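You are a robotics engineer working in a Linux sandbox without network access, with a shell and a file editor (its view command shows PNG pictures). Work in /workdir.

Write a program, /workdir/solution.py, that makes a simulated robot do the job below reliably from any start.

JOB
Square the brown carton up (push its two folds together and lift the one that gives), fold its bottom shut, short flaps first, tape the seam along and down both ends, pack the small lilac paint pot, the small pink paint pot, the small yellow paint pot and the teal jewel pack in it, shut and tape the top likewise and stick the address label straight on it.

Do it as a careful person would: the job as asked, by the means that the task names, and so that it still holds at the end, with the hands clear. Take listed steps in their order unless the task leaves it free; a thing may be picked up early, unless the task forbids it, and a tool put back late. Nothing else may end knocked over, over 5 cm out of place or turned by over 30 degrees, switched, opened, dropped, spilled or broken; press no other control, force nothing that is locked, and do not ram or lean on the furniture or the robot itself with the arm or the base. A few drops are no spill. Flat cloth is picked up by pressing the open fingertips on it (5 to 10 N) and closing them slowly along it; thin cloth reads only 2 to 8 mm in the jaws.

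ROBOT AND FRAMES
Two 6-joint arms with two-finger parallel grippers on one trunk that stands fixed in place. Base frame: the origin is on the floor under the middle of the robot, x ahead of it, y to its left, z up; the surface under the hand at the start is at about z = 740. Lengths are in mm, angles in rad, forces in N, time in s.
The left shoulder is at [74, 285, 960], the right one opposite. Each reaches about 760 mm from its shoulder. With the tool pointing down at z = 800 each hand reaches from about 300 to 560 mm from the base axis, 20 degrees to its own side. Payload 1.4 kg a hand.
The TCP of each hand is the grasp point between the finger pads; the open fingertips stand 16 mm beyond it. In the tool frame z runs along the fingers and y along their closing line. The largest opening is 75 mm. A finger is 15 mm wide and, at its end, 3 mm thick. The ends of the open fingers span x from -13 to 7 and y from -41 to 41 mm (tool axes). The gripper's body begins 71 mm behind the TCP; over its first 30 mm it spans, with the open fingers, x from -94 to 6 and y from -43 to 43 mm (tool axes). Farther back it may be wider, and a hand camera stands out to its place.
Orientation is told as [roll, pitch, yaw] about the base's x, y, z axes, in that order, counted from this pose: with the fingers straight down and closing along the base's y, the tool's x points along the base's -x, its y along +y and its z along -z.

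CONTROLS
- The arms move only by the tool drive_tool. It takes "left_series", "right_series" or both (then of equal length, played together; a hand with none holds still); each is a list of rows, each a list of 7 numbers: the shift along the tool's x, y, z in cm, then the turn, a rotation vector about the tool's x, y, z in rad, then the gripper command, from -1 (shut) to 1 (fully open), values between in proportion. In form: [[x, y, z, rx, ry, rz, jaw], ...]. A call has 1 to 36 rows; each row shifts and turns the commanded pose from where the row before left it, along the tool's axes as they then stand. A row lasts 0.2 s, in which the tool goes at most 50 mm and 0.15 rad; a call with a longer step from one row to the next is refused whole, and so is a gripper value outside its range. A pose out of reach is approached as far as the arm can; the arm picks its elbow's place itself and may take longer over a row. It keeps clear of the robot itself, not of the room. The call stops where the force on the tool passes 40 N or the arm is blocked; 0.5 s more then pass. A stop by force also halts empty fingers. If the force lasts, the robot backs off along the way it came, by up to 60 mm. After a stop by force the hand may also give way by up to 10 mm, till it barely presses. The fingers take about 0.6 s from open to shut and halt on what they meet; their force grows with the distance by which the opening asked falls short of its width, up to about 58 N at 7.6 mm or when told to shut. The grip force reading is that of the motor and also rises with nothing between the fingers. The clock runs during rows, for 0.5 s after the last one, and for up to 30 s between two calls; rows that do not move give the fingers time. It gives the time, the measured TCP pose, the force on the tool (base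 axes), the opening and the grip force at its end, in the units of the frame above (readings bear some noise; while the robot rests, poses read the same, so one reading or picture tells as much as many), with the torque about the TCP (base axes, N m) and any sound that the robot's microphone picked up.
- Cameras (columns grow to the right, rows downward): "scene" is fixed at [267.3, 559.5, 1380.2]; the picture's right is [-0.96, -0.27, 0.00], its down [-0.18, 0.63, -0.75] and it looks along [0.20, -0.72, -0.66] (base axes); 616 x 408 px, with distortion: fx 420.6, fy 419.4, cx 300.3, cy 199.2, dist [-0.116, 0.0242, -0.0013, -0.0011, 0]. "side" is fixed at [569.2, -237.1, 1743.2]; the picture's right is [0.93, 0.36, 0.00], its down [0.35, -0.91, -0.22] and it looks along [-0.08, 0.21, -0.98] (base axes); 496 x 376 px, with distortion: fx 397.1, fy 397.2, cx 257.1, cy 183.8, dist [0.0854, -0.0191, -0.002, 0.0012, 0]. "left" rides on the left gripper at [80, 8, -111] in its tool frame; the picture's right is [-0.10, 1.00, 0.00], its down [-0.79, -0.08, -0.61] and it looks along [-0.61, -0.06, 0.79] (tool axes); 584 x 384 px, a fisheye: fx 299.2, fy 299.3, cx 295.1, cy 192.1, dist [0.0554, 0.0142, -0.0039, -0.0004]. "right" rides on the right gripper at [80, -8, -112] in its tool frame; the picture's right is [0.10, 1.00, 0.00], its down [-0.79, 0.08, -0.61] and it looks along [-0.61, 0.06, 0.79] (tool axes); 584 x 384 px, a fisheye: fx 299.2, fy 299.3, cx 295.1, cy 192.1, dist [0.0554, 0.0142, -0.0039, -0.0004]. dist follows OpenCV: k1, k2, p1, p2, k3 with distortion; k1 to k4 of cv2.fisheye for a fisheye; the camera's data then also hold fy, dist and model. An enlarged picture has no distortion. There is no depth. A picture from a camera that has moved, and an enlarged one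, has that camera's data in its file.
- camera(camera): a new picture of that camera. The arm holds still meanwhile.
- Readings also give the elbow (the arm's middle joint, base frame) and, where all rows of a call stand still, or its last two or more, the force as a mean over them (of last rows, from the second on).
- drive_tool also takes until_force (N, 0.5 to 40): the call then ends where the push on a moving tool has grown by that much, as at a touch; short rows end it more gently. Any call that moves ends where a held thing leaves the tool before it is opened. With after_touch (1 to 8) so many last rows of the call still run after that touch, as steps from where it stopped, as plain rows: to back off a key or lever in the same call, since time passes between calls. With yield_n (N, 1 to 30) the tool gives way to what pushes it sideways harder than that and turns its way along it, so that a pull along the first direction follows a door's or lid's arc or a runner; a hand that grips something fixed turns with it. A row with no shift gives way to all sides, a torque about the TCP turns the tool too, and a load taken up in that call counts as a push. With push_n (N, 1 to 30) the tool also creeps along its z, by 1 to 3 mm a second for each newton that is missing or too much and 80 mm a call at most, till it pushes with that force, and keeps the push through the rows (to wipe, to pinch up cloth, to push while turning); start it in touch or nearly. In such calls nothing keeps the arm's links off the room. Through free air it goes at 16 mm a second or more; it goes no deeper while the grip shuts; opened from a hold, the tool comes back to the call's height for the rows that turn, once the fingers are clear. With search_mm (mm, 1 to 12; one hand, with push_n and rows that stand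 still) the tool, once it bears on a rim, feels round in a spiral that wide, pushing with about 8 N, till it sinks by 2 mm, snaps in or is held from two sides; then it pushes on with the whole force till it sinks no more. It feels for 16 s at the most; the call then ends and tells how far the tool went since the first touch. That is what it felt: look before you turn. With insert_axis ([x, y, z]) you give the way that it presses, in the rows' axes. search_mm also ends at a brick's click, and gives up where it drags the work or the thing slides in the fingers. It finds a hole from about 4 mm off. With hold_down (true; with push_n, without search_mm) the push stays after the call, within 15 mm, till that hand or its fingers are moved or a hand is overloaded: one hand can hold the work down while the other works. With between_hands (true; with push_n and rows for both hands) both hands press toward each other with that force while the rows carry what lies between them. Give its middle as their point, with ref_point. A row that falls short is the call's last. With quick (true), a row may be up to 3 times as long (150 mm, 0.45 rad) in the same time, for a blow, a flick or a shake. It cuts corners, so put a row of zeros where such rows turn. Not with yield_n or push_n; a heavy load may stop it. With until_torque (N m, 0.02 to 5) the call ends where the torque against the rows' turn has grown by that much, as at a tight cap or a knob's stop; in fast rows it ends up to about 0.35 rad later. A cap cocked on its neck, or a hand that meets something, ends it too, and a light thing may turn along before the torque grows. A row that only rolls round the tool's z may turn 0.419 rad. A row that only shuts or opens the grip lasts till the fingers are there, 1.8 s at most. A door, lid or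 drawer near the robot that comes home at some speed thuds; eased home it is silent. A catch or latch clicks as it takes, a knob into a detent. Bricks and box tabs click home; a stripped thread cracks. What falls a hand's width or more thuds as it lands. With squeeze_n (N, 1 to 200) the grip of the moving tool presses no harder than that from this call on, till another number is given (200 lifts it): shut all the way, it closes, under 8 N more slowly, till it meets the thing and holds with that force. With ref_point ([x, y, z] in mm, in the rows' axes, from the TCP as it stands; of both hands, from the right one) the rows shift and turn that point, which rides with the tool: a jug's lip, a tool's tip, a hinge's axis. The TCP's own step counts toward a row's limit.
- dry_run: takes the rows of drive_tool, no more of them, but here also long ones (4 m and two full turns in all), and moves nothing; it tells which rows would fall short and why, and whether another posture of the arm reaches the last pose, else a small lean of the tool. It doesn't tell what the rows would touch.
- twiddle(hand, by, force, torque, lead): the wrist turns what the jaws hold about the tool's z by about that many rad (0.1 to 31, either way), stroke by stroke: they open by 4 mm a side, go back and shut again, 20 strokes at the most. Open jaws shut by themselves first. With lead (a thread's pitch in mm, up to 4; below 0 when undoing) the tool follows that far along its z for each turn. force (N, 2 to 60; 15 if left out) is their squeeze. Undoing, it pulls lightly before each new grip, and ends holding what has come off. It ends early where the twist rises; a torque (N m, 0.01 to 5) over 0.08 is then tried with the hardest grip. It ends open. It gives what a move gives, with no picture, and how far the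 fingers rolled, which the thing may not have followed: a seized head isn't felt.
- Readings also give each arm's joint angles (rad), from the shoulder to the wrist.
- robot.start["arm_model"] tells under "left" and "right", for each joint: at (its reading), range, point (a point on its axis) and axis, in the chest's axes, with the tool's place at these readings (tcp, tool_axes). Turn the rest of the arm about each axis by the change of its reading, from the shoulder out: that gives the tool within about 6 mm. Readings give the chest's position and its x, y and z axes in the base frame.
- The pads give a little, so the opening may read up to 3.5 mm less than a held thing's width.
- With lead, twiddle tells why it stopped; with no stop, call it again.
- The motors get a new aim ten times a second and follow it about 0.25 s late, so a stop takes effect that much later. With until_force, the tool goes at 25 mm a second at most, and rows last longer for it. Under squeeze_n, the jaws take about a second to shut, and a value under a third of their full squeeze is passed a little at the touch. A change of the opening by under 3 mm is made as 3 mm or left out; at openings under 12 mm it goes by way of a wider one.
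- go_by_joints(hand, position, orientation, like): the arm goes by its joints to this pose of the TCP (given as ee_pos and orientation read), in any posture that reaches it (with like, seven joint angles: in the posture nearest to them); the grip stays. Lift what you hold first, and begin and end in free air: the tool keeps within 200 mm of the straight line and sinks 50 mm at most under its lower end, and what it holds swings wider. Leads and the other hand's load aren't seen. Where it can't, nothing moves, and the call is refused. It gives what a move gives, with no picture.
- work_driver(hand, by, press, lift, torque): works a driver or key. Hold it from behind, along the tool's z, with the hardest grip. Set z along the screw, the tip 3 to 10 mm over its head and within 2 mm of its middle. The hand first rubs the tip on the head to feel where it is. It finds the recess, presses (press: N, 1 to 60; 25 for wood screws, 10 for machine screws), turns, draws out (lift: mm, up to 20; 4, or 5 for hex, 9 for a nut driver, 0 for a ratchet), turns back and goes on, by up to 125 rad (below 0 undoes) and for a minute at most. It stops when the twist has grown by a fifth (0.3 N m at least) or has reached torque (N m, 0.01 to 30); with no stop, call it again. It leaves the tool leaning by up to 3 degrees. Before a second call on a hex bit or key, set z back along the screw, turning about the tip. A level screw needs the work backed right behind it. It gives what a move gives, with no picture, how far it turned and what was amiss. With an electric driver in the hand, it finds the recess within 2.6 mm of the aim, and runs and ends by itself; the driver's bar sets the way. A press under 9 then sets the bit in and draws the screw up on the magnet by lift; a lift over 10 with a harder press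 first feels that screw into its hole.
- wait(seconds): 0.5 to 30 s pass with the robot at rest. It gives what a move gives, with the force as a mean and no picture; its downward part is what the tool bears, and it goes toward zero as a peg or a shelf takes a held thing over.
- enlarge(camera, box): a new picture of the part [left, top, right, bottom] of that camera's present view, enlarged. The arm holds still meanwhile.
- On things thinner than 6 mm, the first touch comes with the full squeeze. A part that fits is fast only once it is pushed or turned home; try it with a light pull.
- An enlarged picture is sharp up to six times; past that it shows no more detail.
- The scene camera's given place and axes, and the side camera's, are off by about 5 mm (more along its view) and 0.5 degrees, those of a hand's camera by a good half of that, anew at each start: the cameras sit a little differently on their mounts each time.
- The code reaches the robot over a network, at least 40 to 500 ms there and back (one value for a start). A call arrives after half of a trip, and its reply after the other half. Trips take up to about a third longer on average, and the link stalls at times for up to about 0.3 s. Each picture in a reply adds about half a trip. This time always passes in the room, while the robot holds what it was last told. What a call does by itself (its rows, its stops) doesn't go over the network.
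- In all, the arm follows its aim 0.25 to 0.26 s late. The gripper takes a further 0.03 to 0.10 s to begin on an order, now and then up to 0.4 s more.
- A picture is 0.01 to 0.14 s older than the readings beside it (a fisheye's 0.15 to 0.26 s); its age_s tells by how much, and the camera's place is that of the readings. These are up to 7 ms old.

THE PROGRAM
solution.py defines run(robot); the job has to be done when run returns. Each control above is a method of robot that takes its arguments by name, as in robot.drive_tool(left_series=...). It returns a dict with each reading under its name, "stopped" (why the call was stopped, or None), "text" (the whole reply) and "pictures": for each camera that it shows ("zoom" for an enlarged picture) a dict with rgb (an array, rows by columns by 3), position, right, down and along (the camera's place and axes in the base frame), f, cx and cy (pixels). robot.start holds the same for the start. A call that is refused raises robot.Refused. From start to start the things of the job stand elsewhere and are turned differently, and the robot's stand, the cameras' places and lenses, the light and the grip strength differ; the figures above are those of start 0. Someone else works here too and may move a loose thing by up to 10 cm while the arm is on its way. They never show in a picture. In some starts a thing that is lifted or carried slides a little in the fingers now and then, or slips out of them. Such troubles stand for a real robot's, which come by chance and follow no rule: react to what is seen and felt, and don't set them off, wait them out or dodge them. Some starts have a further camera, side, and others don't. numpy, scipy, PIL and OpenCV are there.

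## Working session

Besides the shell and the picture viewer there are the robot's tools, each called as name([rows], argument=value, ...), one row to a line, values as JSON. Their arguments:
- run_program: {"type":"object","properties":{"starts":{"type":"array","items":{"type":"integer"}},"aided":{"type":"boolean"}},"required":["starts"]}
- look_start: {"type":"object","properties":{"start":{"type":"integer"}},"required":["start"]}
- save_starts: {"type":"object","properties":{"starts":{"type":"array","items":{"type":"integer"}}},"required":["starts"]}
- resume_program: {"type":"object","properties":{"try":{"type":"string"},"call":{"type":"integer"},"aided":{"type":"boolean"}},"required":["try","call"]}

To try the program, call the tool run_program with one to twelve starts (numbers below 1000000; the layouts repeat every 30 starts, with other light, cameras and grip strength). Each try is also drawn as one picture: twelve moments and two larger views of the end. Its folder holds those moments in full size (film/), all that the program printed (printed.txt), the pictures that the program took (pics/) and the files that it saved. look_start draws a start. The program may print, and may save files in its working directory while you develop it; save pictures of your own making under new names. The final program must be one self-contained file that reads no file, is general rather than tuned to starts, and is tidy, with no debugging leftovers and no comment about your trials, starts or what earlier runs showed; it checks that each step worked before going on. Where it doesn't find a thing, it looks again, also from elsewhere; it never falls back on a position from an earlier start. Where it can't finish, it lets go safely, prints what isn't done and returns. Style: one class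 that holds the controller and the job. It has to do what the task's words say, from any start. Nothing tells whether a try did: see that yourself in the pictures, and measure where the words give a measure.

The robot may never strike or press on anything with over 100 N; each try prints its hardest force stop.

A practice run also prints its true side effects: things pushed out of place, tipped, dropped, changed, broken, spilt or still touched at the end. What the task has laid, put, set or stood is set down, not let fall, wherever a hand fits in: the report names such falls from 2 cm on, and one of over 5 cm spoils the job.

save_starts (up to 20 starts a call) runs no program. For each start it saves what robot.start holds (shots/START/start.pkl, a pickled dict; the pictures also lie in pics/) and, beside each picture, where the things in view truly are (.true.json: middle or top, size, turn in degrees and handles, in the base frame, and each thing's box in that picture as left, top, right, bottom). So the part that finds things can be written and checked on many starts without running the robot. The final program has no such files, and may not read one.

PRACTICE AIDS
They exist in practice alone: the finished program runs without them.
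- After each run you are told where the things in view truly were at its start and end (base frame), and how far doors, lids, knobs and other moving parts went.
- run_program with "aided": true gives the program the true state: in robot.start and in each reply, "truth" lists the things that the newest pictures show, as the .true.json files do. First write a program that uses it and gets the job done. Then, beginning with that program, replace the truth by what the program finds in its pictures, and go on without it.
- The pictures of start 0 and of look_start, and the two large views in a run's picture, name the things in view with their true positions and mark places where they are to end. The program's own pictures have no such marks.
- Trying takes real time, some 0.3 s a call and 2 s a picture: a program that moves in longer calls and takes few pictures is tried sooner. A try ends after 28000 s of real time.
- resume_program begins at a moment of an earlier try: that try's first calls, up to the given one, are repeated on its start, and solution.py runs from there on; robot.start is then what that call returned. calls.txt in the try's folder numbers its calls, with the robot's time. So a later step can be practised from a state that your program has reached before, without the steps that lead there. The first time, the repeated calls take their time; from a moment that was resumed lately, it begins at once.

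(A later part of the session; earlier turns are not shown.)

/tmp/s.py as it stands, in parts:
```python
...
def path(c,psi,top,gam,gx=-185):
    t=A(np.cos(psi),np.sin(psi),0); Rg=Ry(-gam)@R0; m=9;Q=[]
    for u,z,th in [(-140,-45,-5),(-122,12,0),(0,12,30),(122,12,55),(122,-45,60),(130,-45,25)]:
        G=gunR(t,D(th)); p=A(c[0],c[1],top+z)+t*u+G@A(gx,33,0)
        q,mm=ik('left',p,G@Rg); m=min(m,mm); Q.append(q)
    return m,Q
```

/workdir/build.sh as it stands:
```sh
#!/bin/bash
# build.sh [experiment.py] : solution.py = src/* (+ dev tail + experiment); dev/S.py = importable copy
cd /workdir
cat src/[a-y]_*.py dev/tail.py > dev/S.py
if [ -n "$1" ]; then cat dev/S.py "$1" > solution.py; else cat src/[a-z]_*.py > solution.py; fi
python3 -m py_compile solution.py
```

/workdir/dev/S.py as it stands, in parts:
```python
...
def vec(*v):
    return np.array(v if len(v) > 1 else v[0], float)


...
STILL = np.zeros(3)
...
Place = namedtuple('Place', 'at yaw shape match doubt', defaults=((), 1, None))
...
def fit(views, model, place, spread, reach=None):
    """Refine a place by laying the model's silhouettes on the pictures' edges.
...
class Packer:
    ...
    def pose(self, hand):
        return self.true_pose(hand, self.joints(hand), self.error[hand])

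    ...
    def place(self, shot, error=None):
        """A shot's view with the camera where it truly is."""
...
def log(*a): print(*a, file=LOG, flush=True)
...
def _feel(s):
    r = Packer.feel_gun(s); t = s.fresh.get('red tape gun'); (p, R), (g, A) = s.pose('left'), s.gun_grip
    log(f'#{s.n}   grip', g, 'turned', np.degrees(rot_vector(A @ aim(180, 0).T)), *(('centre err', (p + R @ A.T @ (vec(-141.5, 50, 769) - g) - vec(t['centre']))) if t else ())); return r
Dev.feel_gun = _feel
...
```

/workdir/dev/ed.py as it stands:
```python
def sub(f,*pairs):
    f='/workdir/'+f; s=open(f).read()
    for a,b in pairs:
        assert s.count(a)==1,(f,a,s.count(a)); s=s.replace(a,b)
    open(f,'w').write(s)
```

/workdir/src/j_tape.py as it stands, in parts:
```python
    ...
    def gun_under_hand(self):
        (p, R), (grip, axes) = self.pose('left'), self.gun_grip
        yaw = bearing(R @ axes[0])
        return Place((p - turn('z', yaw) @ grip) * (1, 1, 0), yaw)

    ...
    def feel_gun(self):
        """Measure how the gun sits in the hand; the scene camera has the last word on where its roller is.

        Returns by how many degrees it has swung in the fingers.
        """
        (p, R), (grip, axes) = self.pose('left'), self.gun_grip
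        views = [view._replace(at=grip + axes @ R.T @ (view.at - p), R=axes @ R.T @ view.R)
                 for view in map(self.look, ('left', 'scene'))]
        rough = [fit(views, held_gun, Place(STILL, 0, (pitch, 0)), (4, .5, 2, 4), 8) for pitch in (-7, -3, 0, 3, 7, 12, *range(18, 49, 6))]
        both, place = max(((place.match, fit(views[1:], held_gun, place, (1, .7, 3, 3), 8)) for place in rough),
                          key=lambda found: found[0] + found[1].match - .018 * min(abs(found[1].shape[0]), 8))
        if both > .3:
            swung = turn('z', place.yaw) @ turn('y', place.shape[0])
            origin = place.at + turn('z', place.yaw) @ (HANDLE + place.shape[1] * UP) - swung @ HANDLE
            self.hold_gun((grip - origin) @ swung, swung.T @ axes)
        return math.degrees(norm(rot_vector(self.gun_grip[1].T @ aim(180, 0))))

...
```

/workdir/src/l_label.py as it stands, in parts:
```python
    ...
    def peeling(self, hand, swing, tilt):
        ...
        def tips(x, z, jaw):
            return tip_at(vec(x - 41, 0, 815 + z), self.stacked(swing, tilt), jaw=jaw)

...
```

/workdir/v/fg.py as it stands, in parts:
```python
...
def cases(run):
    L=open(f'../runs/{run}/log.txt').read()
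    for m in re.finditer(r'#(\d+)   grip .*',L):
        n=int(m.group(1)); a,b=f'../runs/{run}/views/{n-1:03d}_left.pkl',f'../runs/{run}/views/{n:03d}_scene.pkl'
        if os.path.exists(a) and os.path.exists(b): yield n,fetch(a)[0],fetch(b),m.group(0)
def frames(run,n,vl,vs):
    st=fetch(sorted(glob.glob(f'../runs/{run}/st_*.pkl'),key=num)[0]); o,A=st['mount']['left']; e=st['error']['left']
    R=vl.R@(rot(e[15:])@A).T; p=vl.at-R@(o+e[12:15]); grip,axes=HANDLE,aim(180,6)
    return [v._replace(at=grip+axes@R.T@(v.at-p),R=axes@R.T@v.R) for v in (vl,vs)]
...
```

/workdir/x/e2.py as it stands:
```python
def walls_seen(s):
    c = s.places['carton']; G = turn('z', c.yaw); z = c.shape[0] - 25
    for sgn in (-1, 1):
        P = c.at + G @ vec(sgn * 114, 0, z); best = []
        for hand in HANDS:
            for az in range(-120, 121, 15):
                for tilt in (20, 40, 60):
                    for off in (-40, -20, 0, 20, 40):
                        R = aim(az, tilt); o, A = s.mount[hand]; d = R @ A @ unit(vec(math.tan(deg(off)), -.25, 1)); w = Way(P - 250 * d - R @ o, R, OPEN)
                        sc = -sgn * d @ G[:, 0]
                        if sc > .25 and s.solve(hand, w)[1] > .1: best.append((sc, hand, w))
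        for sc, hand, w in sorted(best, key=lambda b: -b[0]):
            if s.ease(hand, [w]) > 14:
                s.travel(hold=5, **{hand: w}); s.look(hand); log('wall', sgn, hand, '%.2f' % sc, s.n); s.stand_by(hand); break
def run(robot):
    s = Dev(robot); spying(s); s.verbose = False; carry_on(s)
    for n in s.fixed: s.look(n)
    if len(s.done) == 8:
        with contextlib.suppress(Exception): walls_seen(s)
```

```bash
cd /workdir/v; export OMP_NUM_THREADS=1; cat > fg2.py <<'E'
from fg import *
for run in sorted(os.path.basename(r) for r in glob.glob('../runs/*_start*') if int(os.path.basename(r)[:3])>=96):
    if not os.path.exists(f'../runs/{run}/log.txt') or not glob.glob(f'../runs/{run}/st_*.pkl'): continue
    for n,vl,(vs,T),line in cases(run):
        views=frames(run,n,vl,vs); out=[]
        for pitch in (-7,-3,0,3,7,12,*range(18,49,6)):
            a=fit(views,held_gun,Place(STILL,0,(pitch,0)),(4,.5,2,4),8); b=fit(views[1:],held_gun,a,(1,.7,3,3),8)
            out.append((a.match+b.match-.018*min(abs(b.shape[0]),8),a.match,b.match,*b.shape))
        lo=max(o for o in out if o[3]<10); hi=max(o for o in out if o[3]>=10)
        print(run,n,'lo %.2f b%.2f s%.2f p%.0f r%.0f'%lo,'| hi %.2f b%.2f s%.2f p%.0f r%.0f'%hi,'|',line.split('turned')[1].replace('centre err',''))
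E
timeout 560 python3 fg2.py
```

```text
103_start64 376 lo 1.24 b0.46 s0.79 p1 r5 | hi 0.53 b0.35 s0.32 p41 r5 |  [-0.   4.5  0.2]  [-5.3  0.7 -0.4]
103_start67 266 lo 1.32 b0.50 s0.85 p2 r12 | hi 0.21 b0.25 s0.10 p33 r11 |  [ 0.   3.6 -0.4]  [-3.1  6.1  7.5]
103_start67 294 lo 1.34 b0.62 s0.77 p3 r11 | hi 0.29 b0.34 s0.10 p20 r9 |  [ 0.   4.1 -1.1]  [-3.1  2.5  6.5]
103_start67 396 lo 1.07 b0.52 s0.63 p5 r4 | hi 0.83 b0.42 s0.55 p11 r12 |  [ 0.1  0.9 -0.7]  [-3.  3.  6.]
103_start67 424 lo 1.43 b0.66 s0.86 p5 r6 | hi 0.71 b0.39 s0.47 p17 r10 |  [ 0.1 -0.7 -1.2]  [-3.3  1.8  6.7]
103_start67 498 lo 1.39 b0.51 s0.88 p-0 r4 | hi 0.20 b0.25 s0.09 p24 r-3 |  [ 0.   5.8 -0.7]  [-2.6  2.9  5.6]
103_start67 565 lo 1.29 b0.51 s0.78 p-0 r8 | hi 0.20 b0.12 s0.22 p16 r8 |  [ 0.   6.1 -0.7]  [-2.5  4.2  5.7]
103_start67 1109 lo 1.33 b0.48 s0.88 p-1 r2 | hi 0.18 b0.28 s0.04 p13 r6 |  [ 0.   7.1 -0.6]  [-4.   0.1  4.9]
103_start71 301 lo 1.19 b0.48 s0.72 p-1 r5 | hi 0.55 b0.36 s0.33 p11 r5 |  [-0.   6.7  0.4]  [-3.5  1.1  1.9]
103_start71 794 lo 1.10 b0.55 s0.58 p1 r9 | hi 0.69 b0.32 s0.51 p11 r2 |  [ 0.   4.7 -0.7]  [-2.9  3.5  3.6]
103_start77 307 lo 1.46 b0.63 s0.85 p1 r6 | hi 0.45 b0.33 s0.27 p16 r-0 |  [ 0.   5.  -0.5]  [8.8 4.  2.8]
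103_start77 883 lo 1.25 b0.48 s0.78 p-0 r3 | hi 0.37 b0.19 s0.32 p49 r-0 |  [-0.   6.3  0. ]  [8.6 0.8 2.1]
103_start79 333 lo 1.26 b0.50 s0.78 p1 r5 | hi 0.45 b0.35 s0.24 p17 r10 |  [ 0.   5.3 -0.3]  [-4.6 -1.6  1.6]
103_start79 781 lo 0.91 b0.38 s0.55 p1 r2 | hi 0.49 b0.32 s0.31 p15 r6 |  [-0.   4.9  0.7]  [-5.8 -1.8  1.5]
103_start81 305 lo 1.13 b0.42 s0.71 p0 r1 | hi 0.48 b0.29 s0.33 p16 r0 |  [-0.   6.   0.3]  [-4.7 -1.1 -1.8]
103_start81 805 lo 0.68 b0.64 s0.05 p0 r-10 | hi 0.76 b0.67 s0.23 p25 r-10 |  [ 0.   3.9 -0.3]  [-20.9  35.5  -8.4]
103_start81 832 lo 0.70 b0.68 s0.05 p-2 r-8 | hi 0.67 b0.73 s0.09 p37 r0 |  [ -0.2 -23.6   0.8]  [-4.7  0.7  0.6]
103_start81 860 lo 0.70 b0.35 s0.44 p5 r-2 | hi 0.46 b0.30 s0.30 p47 r5 |  [-0.  -0.3  0.2]  [-5.5 -1.5 -1.3]
103_start84 285 lo 1.30 b0.49 s0.82 p0 r8 | hi 0.49 b0.30 s0.33 p47 r2 |  [ 0.   5.8 -0.7]  [-0.7  2.1  3.6]
103_start84 742 lo 0.83 b0.39 s0.44 p-0 r5 | hi 0.51 b0.35 s0.31 p10 r4 |  [ 0.   6.5 -0.4]  [-2.   0.2  1.5]
103_start93 332 lo 1.30 b0.48 s0.84 p1 r7 | hi 0.47 b0.34 s0.27 p14 r4 |  [ 0.   5.  -0.5]  [4.4 1.6 4.7]
103_start93 799 lo 1.23 b0.51 s0.72 p0 r7 | hi 0.38 b0.26 s0.27 p48 r2 |  [ 0.   5.9 -0.3]  [4.4 2.1 2.9]Traceback (most recent call last):
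  File "/workdir/v/fg2.py", line 5, in <module>
    views=frames(run,n,vl,vs); out=[]
  File "/workdir/v/fg.py", line 11, in frames
    st=fetch(sorted(glob.glob(f'../runs/{run}/st_*.pkl'),key=num)[0]); o,A=st['mount']['left']; e=st['error']['left']
  File "/workdir/v/../dev/S.py", line 2638, in fetch
    def fetch(f): return unpack(pickle.load(open(f, 'rb')))
                                ~~~~~~~~~~~^^^^^^^^^^^^^^^
EOFError: Ran out of input
```

```bash
cd /workdir; python3 - <<'E'
import sys; sys.path.insert(0,'dev')
from ed import sub
sub('src/j_tape.py',("""        both, place = max(((place.match, fit(views[1:], held_gun, place, (1, .7, 3, 3), 8)) for place in rough),
                          key=lambda found: found[0] + found[1].match - .018 * min(abs(found[1].shape[0]), 8))
""","""        both, place = max(((place.match, fit(views[1:], held_gun, place, (1, .7, 3, 3), 8)) for place in rough), key=merit)
"""),("""        (p, R), (grip, axes) = self.pose('left'), self.gun_grip
        views = [view._replace(at=grip""","""        def merit(found):
            level = max(8 - abs(found[1].shape[0]), 0) * (found[1].match > .3)
            return found[0] + found[1].match + .018 * level

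        (p, R), (grip, axes) = self.pose('left'), self.gun_grip
        views = [view._replace(at=grip"""))
sub('src/l_label.py',("vec(x - 41, 0, 815 + z)","vec(x - 43, 0, 815 + z)"))
E
grep -n -B12 -A8 "would meet" runs/103_start64/log.txt | sed 's/\. / /g; s/  */ /g' | cut -c1-420 | head -50; cat src/i_fold.py
```

```text
173-#273 saw carton (432 24 96°) [917 93 0 91 -3 92.] m0.82 err [-3.6 -4.6] 0.1°
174-#273 T: lb=90 rb=94 ft=2 ([436.0, 29.0, 911.0], -84.0) 90
175-#274 leg 1 l err [-8 -1 -4.] F [-0 0 4.] w0 r err [-4 -2 2.] F [ 1 -1 2.] w0 
176-#275 T: lb=90 rb=94 ft=2 ([436.0, 29.0, 911.0], -84.0) 90
177-#277 leg 2 l err [4 1 5.] F [-5 6 2.] w0 r err [ 1 -1 -3.] F [ 1 -6 2.] w0 
178-#278 T: lb=90 rb=94 ([439.0, 30.0, 911.0], -84.0) 90
179-#279 leg 3 l err [ 5 -2 4.] F [-2 1 1.] w0 r err [-2 6 5.] F [-4 -4 -1.] w0 
180-#280 T: lb=90 rb=94 ([415.0, 46.0, 911.0], -142.0) 90
181-#281 leg 4 l err [ 3 1 -0.] F [-8 -2 1.] w0 r err [ 0 -3 -0.] F [ 3 1 -2.] w0 
182-#282 T: lb=90 rb=94 ([415.0, 45.0, 911.0], -142.0) 90
183-#286 saw carton (408 41 37°) [917 91 1 92 -2 91.] m0.84 err [-7 -3.6] -0.8°
184-#286 T: lb=90 rb=94 ([415.0, 45.0, 911.0], -142.0) 90
185:#287 note: None right hand out of reach, approached as far as the arm can: row 8 (row 8: the arm would meet the robot's body; short by 31.0 mm and 0.087 rad)
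186-#294 saw carton (406 41 38°) [917 93 -3 92 -2 91.] m0.89 err [-9 -3.8] -0.4°
187-#294 T: lb=90 rb=94 ([415.0, 45.0, 911.0], -142.0) 90
188-#295 leg 1 l err [-4 0 -3.] F [-4 4 1.] w0 r err [-5 -0 -7.] F [ 7 1 -1.] w0 
189-#296 T: lb=90 rb=94 ([415.0, 45.0, 911.0], -142.0) 90
190-#298 leg 2 l err [ 3 -1 4.] F [-8 8 2.] w0 r err [ 2 -3 -2.] F [ 8 -4 -1.] w0 
191-#299 T: lb=90 rb=94 ([418.0, 43.0, 911.0], -142.0) 90
192-#300 leg 3 l err [7 3 4.] F [-6 6 2.] w0 r err [-5 -3 -2.] F [ 8 -4 -1.] w0 
193-#301 T: lb=90 rb=94 ([409.0, 48.0, 911.0], -156.0) 90
    # ------------------------------------------------------------ moving the carton and folding its flaps

    @staticmethod
    def pinches(out, ahead):
        """Tool axes for a fingertip on a wall that faces out, the handiest first. Its back edge would slip."""
        styles = itertools.product(range(-90, 91, 10), (0, 25, -25, 40, -40, 50, -50, 65, -65), range(-15, 91, 15))
        styles = sorted(styles, key=lambda style: abs(style[0]) + abs(style[1]) + abs(style[2] - 30))
        return [R for swing, sideways, tilt in styles for R in [lean(ahead + swing, sideways, tilt)] if out @ R[:, 0] < -.08 and beside(R, out)]

    def sliding(self, hand, end, out, R):
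        now = self.places['carton']
        way = touch(out * (113.5, 78.5, 0) + UP * min(now.shape[0] - 28, 840), R, -out, -4.5 * out)
        ways, away = towed(way, now, end, .4 + .2 * len(self.packed)), turn('z', end.yaw - now.yaw) @ out
        return ([shifted(way, 45 * out + 15 * UP, force=STILL)], [shifted(way, 12 * out, force=STILL)], [way], ways,
                [shifted(ways[-1], gap * away, force=STILL) for gap in (0, 40)])

    def stage(self, station):
        """How far toward a place the carton can be slid with one pinch, and the task of doing so."""
        now, best, least = self.places['carton'], None, -15
        for share in vec(1, .8, .65, .5, .35, .2) * min(1, 60 / abs(station.yaw - now.yaw + 1e-6)):
            end = now._replace(at=now.at + (station.at - now.at) * share, yaw=now.yaw + (station.yaw - now.yaw) * share)
            yaw = (now.yaw + end.yaw) / 2
            for wall in sorted(range(-180, 181, 90), key=lambda wall: abs(wall + yaw - 90))[:2]:
                task = {h: (self.sliding, [(end, out, R) for R in self.pinches(out, bearing((now.at + end.at) / 2 - BASE[h]) - yaw)])
                        for h in HANDS for out in [SIDE[h] * heading(wall)]}
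                value = self.rehearse('carton', now, [task], GOODS, least + 3)[0]
                if value > least + 3:
                    best, least = (share, end, task), value
                if least > 6:
                    return best
        if best is None:
            raise Trouble('the hands cannot get at the carton')
        return best

    def bring(self, station):
        """Pinch the carton between a fingertip of each hand and slide it to its place, in stages if need be."""
        for _ in range(5):
            share, end, task = self.stage(station)
            self.clear_for('carton', task)
            plan = self.approach('carton', task)
            self.follow(plan, 1, step=15)
            self.settle(*HANDS, tries=1)
            self.follow(plan, 2, step=4, hold=2)
            self.follow(plan, 3, step=9, swing=.05, hold=2)
            self.follow(plan, 4, step=12)
            self.note('carton', end)
            self.locate('carton')
            if share == 1:
                return

    def usual(self, at, yaw):
        """A place for the carton, moved to the right where the table leaves the tape gun little room."""
        return Place(vec(*at, 0) - vec(0, .35, 0) * max(145 - self.inset(vec(400, 300, 0)), 0), yaw)

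    def set_up(self, yaw, swings, tasks, at=WORK, overhang=15, sweep=0):
        """Have the carton stand where some tasks can be done."""
        feet = np.c_[lattice((overhang - 114, 114 - overhang), (overhang - 79, 79 - overhang)), np.zeros(4)]
        self.position('carton', self.bring, self.usual(at, yaw), swings, tasks, feet, sweep)

    def expect(self, short=None, long=None):
        """Note the angle at which the short or the long flaps should now stand."""
        place = self.places['carton']
        flaps = [old if new is None else new for old, new in zip(place.shape[2:], (long, short) * 2)]
        self.note('carton', place._replace(shape=(*place.shape[:2], *flaps)))

    def read_flaps(self, *angles):
        """See at which of some angles each long flap stands."""
        views, place = self.pictures_of(self.middle('carton')), self.places['carton']
        starts = [place._replace(shape=(*place.shape[:2], right, 90, left, 90)) for right in angles for left in angles]
        self.note('carton', max((fit(views, standing_carton, start, (6, *KINDS['carton'].spread)) for start in starts),
                                key=lambda place: place.match))

    def tucking(self, hand, swing, level):
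        """A fingertip takes a short flap over and on down, so that it springs back no higher than level.

        It starts out level: on its back edge it would slip, and let the tube fold up.
        """
        side, rim = SIDE[hand], self.places['carton'].shape[0]

        def push(angle, force=0, gap=0, tilt=level):
            out, on = hinged(vec(-side, 0, 0), angle)
            R = aim(90 + 90 * side + swing * np.interp(angle, (20, 70), (1, .3)),
                    np.interp(angle, (0, 18, 35, 60, 90, 120, 150), (tilt, tilt - 11, tilt - 29, 56, 50, 32, 15)))
            return touch(vec(111.8 * side, 0, rim - 4) + 60 * out - (2 + gap) * on, R, on, force * on)

        return ([shifted(push(0, gap=40), 15 * UP)], [push(0, gap=10)], [push(0, 2), push(18, 4), push(35, 5)],
                [push(a, 5) for a in (55, 75, 90, 105, 120, 135, 150)],
                [push(a) for a in (135, 120, 105, 90, 60)] + [shifted(push(0, gap=25, tilt=50), 30 * UP)])

    def lag(self, plan, leg):
        """How far a hand has stayed behind at the end of a leg, in the direction in which it pushes."""
        return max((legs[leg][-1].p - self.pose(h)[0]) @ unit(legs[leg][-1].force) for h, legs in plan.items())

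    def fold_shorts(self):
        """Fold both short flaps in together; long flaps that lean into their way are first drawn apart.

        A flap that meets the goods before it is right down is held there till its crease has set.
        """
        task = {h: (self.tucking, [(swing * SIDE[h], level) for level in (96, 91) for swing in (12, 18, 24)]) for h in HANDS}
        blocked = False
        for _ in range(4):
            if blocked or max(self.places['carton'].shape[2::2]) > 4.5:
                self.spread()
            self.set_up(90, (0, -5, 5, -10, 10, 15), [task])
            plan = self.approach('carton', task)
            self.follow(plan, 1, step=15)
            self.settle(*HANDS, tries=1)
            blocked = self.follow(plan, 2, step=8, hold=2) or self.lag(plan, 2) > 15
            if blocked:
                self.move(**{h: legs[1] + legs[0] for h, legs in plan.items()}, step=12)
                self.inspect('carton')
                continue
            folded = not self.follow(plan, 3, step=8, hold=10) and self.lag(plan, 3) < 22
            if folded and self.lag(plan, 3) > 8:
                self.call('wait', seconds=30)
            self.follow(plan, 4, step=14)
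            self.expect(short=90)
            self.locate('carton')
            if folded:
                return
        raise Trouble('the short flaps do not go down')

    def edging(self, hand, angles, azimuth, tilt):
        """Level fingers bear on a long flap's edge and draw it through some angles."""
        side, shape = SIDE[hand], self.places['carton'].shape
        rim, now = shape[0], np.clip(shape[3 + side], 0, 50)

        def edge(angle):
            out, on = hinged(vec(0, -side, 0), angle)
            R = aim(azimuth, np.interp(angle, (68, 90), (tilt, 78)))
            point = vec(15 * side, 77 * side, rim) + FLAP * out - on * np.interp(angle, (0, 30), (0, 1.7))
            draw = 7.5 * np.clip((angle - now) / (8 + .6 * now), -.5, 1)
            return Way(point - R @ vec(7, 0, 3), R, 0, on * draw - out * np.interp(angle, (0, 20, 70), (11, 9, 0)))

        first, last, clear = edge(now), edge(angles[-1]), np.interp(angles[-1], (0, 90), (35, 75))
        return ([shifted(first, 48 * UP, force=STILL)], [shifted(first, 9 * UP, force=STILL)], [first],
                [edge(max(angle, now) if angle > 0 else angle) for angle in angles],
                [shifted(last, shift, force=STILL) for shift in (20 * UP, clear * UP, vec(0, 70 * side, clear + 20))])

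    def drawing(self, *angles):
        return {h: (self.edging, [(angles, azimuth, tilt) for tilt in (92, 86) for azimuth in azimuths])
                for h, azimuths in zip(HANDS, ((-90, -78, -102, -66), (66, 59, 53)))}

    def draw_longs(self, task):
        """Draw both long flaps together; returns by how much each hand has stayed too high.

        A hand that sinks past its flap's edge comes up again and reaches farther in.
        """
        plan, across = self.approach('carton', task), heading(self.places['carton'].yaw + 90)
        for last in (False, False, True):
            self.follow(plan, 1, step=15, hold=1)
            self.settle(*HANDS)
            self.follow(plan, 2, hold=1)
            missed = [h for h in HANDS if self.pose(h)[0][2] < self.goal[h].p[2] - 18]
            if last or not missed:
                break
            self.move(**{h: [shifted(legs[1][0], 8 * SIDE[h] * across * (h in missed)), legs[0][0]] for h, legs in plan.items()}, step=12)
            for h in missed:
                plan[h] = [[shifted(way, -8 * SIDE[h] * across) for way in leg] for leg in plan[h]]
        self.follow(plan, 3, step=6, hold=10)
        above = vec([self.pose(h)[0][2] - plan[h][3][-1].p[2] for h in HANDS])
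        self.follow(plan, 4, step=14)
        return above

    def spread(self):
        task = self.drawing(-5, -10, -14)
        self.set_up(28, range(-12, 19, 6), [task])
        self.draw_longs(task)
        self.expect(long=-5)
        self.inspect('carton')

    def fold_longs(self, later, sweep):
        """Crease both long flaps shut together; they spring back about half way."""
        task = self.drawing(8, 16, 26, 38, 50, 62, 76, 90)
        for _ in range(3):
            self.set_up(28, range(-12, 19, 6), [task, *later], sweep=sweep)
            above = self.draw_longs(task)
            if -9 < above.min() and above.max() < 27:
                self.expect(long=47)
                return self.inspect('carton')
            self.read_flaps(47, 5)
            self.inspect('carton')
        raise Trouble('the long flaps do not fold')
```

```bash
cd /workdir; export OMP_NUM_THREADS=1; ./build.sh x/e2.py; cd v; timeout 400 python3 ../dev/ideal.py 0 2>&1 | tail -15
```

```text
== 0: sim 533 cpu 26: erect(375 30 87°)14 cpu17; reloc lilac(460 -258>460 -380); reloc yellow(529 -183>440 -300); longs(400 20 28°)14; 0.8; h_gun(408 464 70°)14; FAILED flip error("OpenCV(4.12.0) /io/opencv/modules/imgproc/src/imgwarp.cpp:694: error: (-215:Assertion failed) !ssize.empty() in function 'remapBilinear'\n") [('job', 61), ('flip', 2374), ('bottom_is_up', 646), ('lookup', 267)]
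```

```bash
cd /workdir; cat src/k_pack.py; sed -n 1,75p dev/ideal.py | cut -c1-220
```

```text
    # ------------------------------------------------------------ turning over and packing

    @staticmethod
    def flipping(hand, R, upended):
        """Pinched near its near end, the carton swings down, is set on its far edge and rolls on onto its taped bottom.

        One that has come to stand on its far end is pinched at the same spot, and goes on from there.
        """
        out = vec(0, SIDE[hand], 0)

        def pinch(x, z, spin, gap=0, force=5.5):
            return touch(vec(x, 0, z) + out * (78.5 + gap), turn('y', spin) @ R, -out, -force * out)

        first, *lift = [(-15, 932, -25)] if upended else [(-85, 826, 0), (-70, 880, -5), (-40, 935, -15)]
        arc = [(-15 + 220 * s, TABLE + 220 * c, 10) for c, s, _ in map(heading, (10, 20, 30, 38))]
        return ([shifted(pinch(*first, 35, 0), 12 * UP)], [pinch(*first, 12, 0)], [pinch(*first)],
                [pinch(*point) for point in (*lift, (-15, 972, -25), (-15, 972, 10))],
                [pinch(*point) for point in (*arc, (125, 880, 10), (125, 838, 10))], [pinch(125, 838, 10, 0, 0), pinch(125, 845, 10, 40, 0)])

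    def turning(self, upended=False):
        return {h: (self.flipping, [(R, upended) for R in self.pinches(vec(0, SIDE[h], 0), bearing(vec(*WORK, 0) - BASE[h]) - 25)])
                for h in HANDS}

    def roll_over(self, name):
        """One try at turning the carton; notes the places at which it may then stand."""
        plan, place = self.approach(name, self.turning(name != 'carton')), self.places[name]
        self.follow(plan, 1, step=12)
        self.settle(*HANDS)
        self.follow(plan, 2, step=4, hold=2)
        self.follow(plan, 3, step=7, swing=.05, hold=3)
        if norm(self.pose('left')[0] - self.pose('right')[0]) < norm(self.goal['left'].p - self.goal['right'].p) - 18:
            self.move(**{h: shifted(self.goal[h], 40 * SIDE[h] * heading(place.yaw + 90), force=STILL) for h in HANDS})
        else:
            self.follow(plan, 4, step=6, swing=.05, hold=3)
            self.follow(plan, 5, step=10)
        self.note('carton', Place(place.at + 38 * heading(place.yaw), place.yaw, UPRIGHT))
        self.note('upended carton', Place(place.at, place.yaw))

    def flip(self):
        """Turn the carton over, until it stands with its tape out of sight."""
        for tries_left in range(4, -1, -1):
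            states = {name: self.places[name] for name in ('carton', 'upended carton') if name in self.places}
            name = self.tell_apart(states) if len(states) > 1 else next(iter(states))
            if name == 'carton' and self.places[name].shape[0] < 880:
                if not bottom_is_up(self.pictures_of(self.middle(name)), self.places[name]):
                    return
                self.note(name, self.places[name]._replace(shape=BOTTOM_UP))
            if tries_left:
                if name == 'carton':
                    self.set_up(25, range(-24, 25, 6), [self.turning()], sweep=50)
                self.roll_over(name)
        raise Trouble('the carton does not turn over')

    @staticmethod
    def lowering(hand, slot, hold, sideways, tilt):
        """The hand goes into the carton nearly upright, and leans there so that what it holds comes down at a slot."""
        (foot, cargo), R = hold, lean(0, sideways, tilt)
        way = Way(vec(*slot, FLOOR + 3 - ((cargo[:, :3] - foot) @ R[2]).min()) - R @ foot, R, 0, STILL, cargo)
        down = [way._replace(p=vec(x, way.p[1] * share, way.p[2] + height), R=lean(0, sideways, upright))
                for x, share, height, upright in ((5, .3, 968 - way.p[2], 20), (6, .7, 88, 6),
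                                                   (way.p[0] / 2, .9, 60, tilt / 2.5), (way.p[0] + 1, 1, 40, tilt - 3))]
        return down[:1], down[1:], [way], [w._replace(jaw=56, cargo=NOTHING) for w in down[::-1]]

    def packing(self, slot, hold):
        """The task of setting one of the goods in the carton, in the styles that keep best off its walls."""
        sides = [block(STILL, turn('z', angle), (half, -200, TABLE), (half + 99, 200, RIM['top'] + FLAP))
                 for angle, half in ((0, 110), (180, 110), (90, 75), (-90, 75))]

        def room_left(style):
            way, spheres = self.lowering('right', *style)[2][0], gripper(56)
            return room(np.c_[way.p + spheres[:, :3] @ way.R.T, spheres[:, 3]], sides).min()

        styles = [(slot, hold, math.copysign(sideways, slot[1]), tilt) for sideways in (17, 20) for tilt in range(9, 25, 3)]
        return {'right': (self.lowering, sorted(styles, key=room_left, reverse=True)[:2])}

    def lower_into(self, name, slot):
        """Take what the right hand holds down to a slot; returns the plan, or None if the thing is lost on the way."""
        for more in (0, 3, 6):
            task = self.packing(slot + more * np.sign(slot) * (1, .5), self.hold)
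            plan = self.approach('carton', task)
            if not self.holds(name):
                return None
            self.follow(plan, 1, step=12)
            self.settle('right')
            self.follow(plan, 2, step=6)
            self.settle('right', tries=1)
            off = self.pose('right')[0] - plan['right'][2][0].p
            if off[2] < 6 + more and norm(off[:2]) < 7 + more:
                return plan
            self.move(right=plan['right'][1][::-1] + plan['right'][0], step=14)
        raise Trouble(f'the {name} does not get down to the carton\'s floor')

    def put_in(self, name, side):
        slot = vec(38 if name == 'jewel pack' else 29, 35 * side)
        for _ in range(4):
            if self.access(name, STEEP) < 5:
                self.relocate(name, NOTHING, [])
            self.take(name)
            over = carried(self.places['carton'], self.lowering('right', *self.packing(slot, self.hold)['right'][1][0])[0])[0]
            plan = self.convey(name, over) and self.lower_into(name, slot)
            if plan:
                self.let_go()
                self.follow(plan, 3, step=14, hold=4)
                carton = self.places['carton']
                place, views = Place(carton.at + turn('z', carton.yaw) @ vec(*slot, FLOOR - TABLE), carton.yaw), self.pictures_of(self.middle('carton'))
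                inside = fit(views, KINDS[name].model, place, (8, 10), 16).match > .35
                astray = None if inside else self.search(views, name, norm(MAP - carton.at) > 140)
                if astray is None:
                    return self.packed.append(name)
                self.note(name, astray)
        raise Trouble(f'the {name} does not get into the carton')

    def pack(self):
        """The hand reaches only the carton's far half, so the carton is turned round between two pairs of goods."""
        def handiness(name):
            task = {'right': (self.grasping, self.grasps(name, self.places[name])[:12])}
            return min(self.rehearse(name, self.places[name], [task], floor=0)[0], 10) - norm(self.places[name].at - BASE['right']) / 100

        hold = hold_of(GOODS[0], Place(STILL, 0), self.grasping('right', GOODS[0], 0, 16)[2][0])
        for yaw, side in ((35, 1), (35, -1), (52, 1), (52, -1))[len(self.packed):]:
            self.set_up(yaw, (-10, 0, 10), [self.packing(vec(29, 35 * side), hold)], PACKING, overhang=35)
            self.put_in(max((name for name in GOODS if name not in self.packed), key=handiness), side)
            if len(self.packed) == 2:
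                place = self.places['carton']
                self.note('carton', place._replace(yaw=place.yaw + 180, shape=(*place.shape[:2], *np.roll(place.shape[2:], 2))))

"""python3 ../dev/ideal.py [layouts] [-v] : the whole job with an ideal robot; reports reach and clearance problems"""
from see1 import *
import see1, io
def _fit(views,model,place,spread,reach=None):
    f=sys._getframe(1).f_code.co_name
    return place._replace(match=0 if f=='label_on_feeder' else 1-.01*(len(place.shape)==6 and (place.shape[2]==5)+(place.shape[4]==5))-(len(place.shape)==2 and place.shape[0]!=0)*.1)
import S as SS
SS.fit=_fit
class Ideal(Dev):
    verbose=None; t=0
    def call(s,control,**k):
        s.t+=k.get('seconds',.3); s.reply=dict(s.reply,t=s.t); return s.reply
    def pose(s,h): return s.goal[h][:2]
    def width(s,h): return s.goal[h].jaw or (21.8 if h=='left' else 43)
    def look(s,n): return make_view(n,s.robot.start['pictures'][n])
    def track(s,v,name): return s.places[name]._replace(doubt=None)
    def settle(s,*h,**k): s.t+=1.2
    def save(s,name=''): pass
    def play(s,plans,**k):
        st=[f.name for f in traceback.extract_stack() if f.filename.endswith('S.py') and f.name not in('move','g','_follow','follow','swing_to','attempt')]
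        leg=[f.frame.f_locals['leg'] for f in __import__('inspect').stack(0) if f.function=='_follow']
        free='travel' in st or 'convey' in st; worst={}
        for steps in zip(*plans.values()):
            for h,(c,w,b) in zip(plans,steps): s.command[h],s.goal[h],s.bias[h]=c,w,b
            for h,(c,w,b) in zip(plans,steps):
                q,m=s.solve(h,w); names=['table','chest','shoulder','arm']+[n for n,bs in s.things.items() for _ in bs]; g=s.gaps(h,q,Way(),() if free else ('table',))
                qc=inverse(h,*c)[0]; cb=body(chain(h,qc),w.jaw); o=HANDS[h=='left']; ob=body(chain(o,inverse(o,*s.command[o])[0]),s.goal[o].jaw)
                for n,v in list(zip(names,g))+[('margin',100*m+2),('cmdchest',clearance(cb,CHEST).min()+8),('cmdarm',(spatial.distance.cdist(cb[:,:3],ob[:,:3])-cb[:,3:]-ob[:,3]).min())]:
                    if v<0 and (free or n not in (s.working,'blank','carton') and not(n=='table' and s.cargo[h] is not None)) and v<worst.get((h,n),0): worst[h,n]=v
        worst={k:v for k,v in worst.items() if v<{'blank':-8,'arm':-29}.get(k[1],-3) or k[1] in('margin','cmdarm','cmdchest')}
        if worst: s.out.append(f' !{[n for n in st if n not in ("travel","approach","position")][-1]}{leg or ""} '+' '.join(f'{h[0]}:{n}{v:.0f}' for (h,n),v in worst.items()))
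        s.t+=.2*len(next(iter(plans.values())))+.8; s.heard+='rip'+'snap'*(getattr(s,'stop',None) is not None and tuple(s.stop[:3:2])==(132,25)); s.reply=dict(s.reply,t=s.t)
    def approach(s,name,*a,**k): s.working=name; return super().approach(name,*a,**k)
    def choose_station(s,name,*a,**k):
        t=time.process_time(); r=Packer.choose_station(s,name,*a,**k); f=[x.name for x in traceback.extract_stack() if x.name not in('g','position','set_up','choose_station')][-1]
        v=s.rehearse(name,r[0],a[2],GOODS)[0]
        if r[0] is not s.places[name] or v<8 or time.process_time()-t>4: s.out.append(f'{f[-5:]}{brief(r[0])}{min(v,14):.0f}'+('' if r[1] is r[0] else ' via'+brief(r[1]))+('' if r[0] is not s.places[name] else ' stay')+(
        return r
    def stage(s,st):
        r=Packer.stage(s,st); s.out.append('%.1f'%r[0]) if r[0]<1 else 0; return r
    def tell_apart(s,st):
        s.forget('blank' if 'blank' in st else 'upended carton'); s.note('carton',st['carton']); [s.watch(h,s.middle('carton'),400) for h in HANDS]; return 'carton'
    def draw_in(s,name):
        p=s.places[name]; h0={h:s.goal[h].p for h in HANDS}; s.legs=None; super().draw_in(name); s.note(name,p._replace(at=p.at+s.drawn*(1,1,0))); s.out.append('drawn '+name+brief(p)+brief(s.places[name]))
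    def follow(s,plan,leg,*a,**k):
        for l in plan.values():
            if len(l)==5 and len(l[3])==3: s.drawn=l[3][-1].p-l[2][0].p
        return super().follow(plan,leg,*a,**k)
    def feel_gun(s): s.hold_gun(vec(-199,33.7,759.5),aim(180,3)); return 3
    def relocate(s,name,*a): p=s.places[name]; r=super().relocate(name,*a); s.out.append('reloc '+name.split()[0]+'(%d %d>%d %d)'%(*p.at[:2],*s.places[name].at[:2])); return r
STEPS=[('erect',),('close_bottom',),('flip',),('pack',),('close_top',),('stick_label',),('return_gun',)]
def setup(n):
    s,_=mapped(n,Ideal); s.out=[]; s.working=None; s.packed=[]; s.heard=''; s.gun_grip=GUN_GRIP; s.stop=None; s.closed={'bottom':0,'top':0}; s.slips=0; s.label_skew=None; s.depth=0; s.gun_home=s.places['tape gun']
    s.things['room'][0]=block(s.table.at,turn('z',s.table.yaw),(-900,-500,0),(1500,2,2000))
    for h in HANDS: s.goal[h]=PARK[h]._replace(jaw=OPEN,force=STILL); s.command[h]=PARK[h][:2]
    s.close_bottom=lambda:s.close('bottom',s.turning(),50); s.close_top=lambda:s.close('top',s.labelling())
    return s
def job(n):
    s=setup(n); t0=time.process_time()
    for step in STEPS:
        try: getattr(s,step[0])(*step[1:])
        except Exception as e:
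            s.out.append(f'FAILED {step[0]} {e!r} '+str([(f.name,f.lineno) for f in traceback.extract_tb(e.__traceback__) if f.name!='g'][-4:])); break
    return f'== {n}: sim {s.t:.0f} cpu {time.process_time()-t0:.0f}: '+'; '.join(k for k,_ in itertools.groupby(s.out)).replace(';   !','\n   !')
if __name__=='__main__':
    ns=[int(a) for a in sys.argv[1:] if a.isdigit()] or LAYS
    for r in pmap(job,ns): print(r)
```

```bash
cd /workdir; export OMP_NUM_THREADS=1; sed -i 's/^SS.fit=_fit$/SS.fit=_fit; SS.bottom_is_up=lambda *a: False/' dev/ideal.py; cd v; timeout 500 python3 ../dev/ideal.py 0 12 2>&1 | tail -15
```

```text
== 0: sim 1166 cpu 42: erect(375 30 87°)14 cpu17; reloc lilac(460 -258>460 -380); reloc yellow(529 -183>440 -300); longs(400 20 28°)14; 0.8; h_gun(408 464 70°)14; pack(380 -40 35°)14; pack(380 -40 52°)14; 0.4; 0.9; horts(500 20 85°)14; longs(400 20 28°)14; 0.8
== 12: sim 1250 cpu 243: erect(350 144 101°)-7 via(369 218 142°) cpu145; reloc pink(462 -84>540 -200); erect(350 144 101°)-7 cpu68; erect(400 94 101°)14; horts(400 45 95°)14; longs(400 45 28°)14; 0.9; h_gun(360 528 85°)14; pack(405 10 35°)14; reloc lilac(599 -68>540 -200); pack(405 10 52°)14; 0.4; 0.9; drawn yellow pot(751 -80 -2°)(705 -133 -2°); reloc yellow(750 -80>540 -200); horts(500 20 90°)14; longs(400 45 28°)14; 0.8
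```

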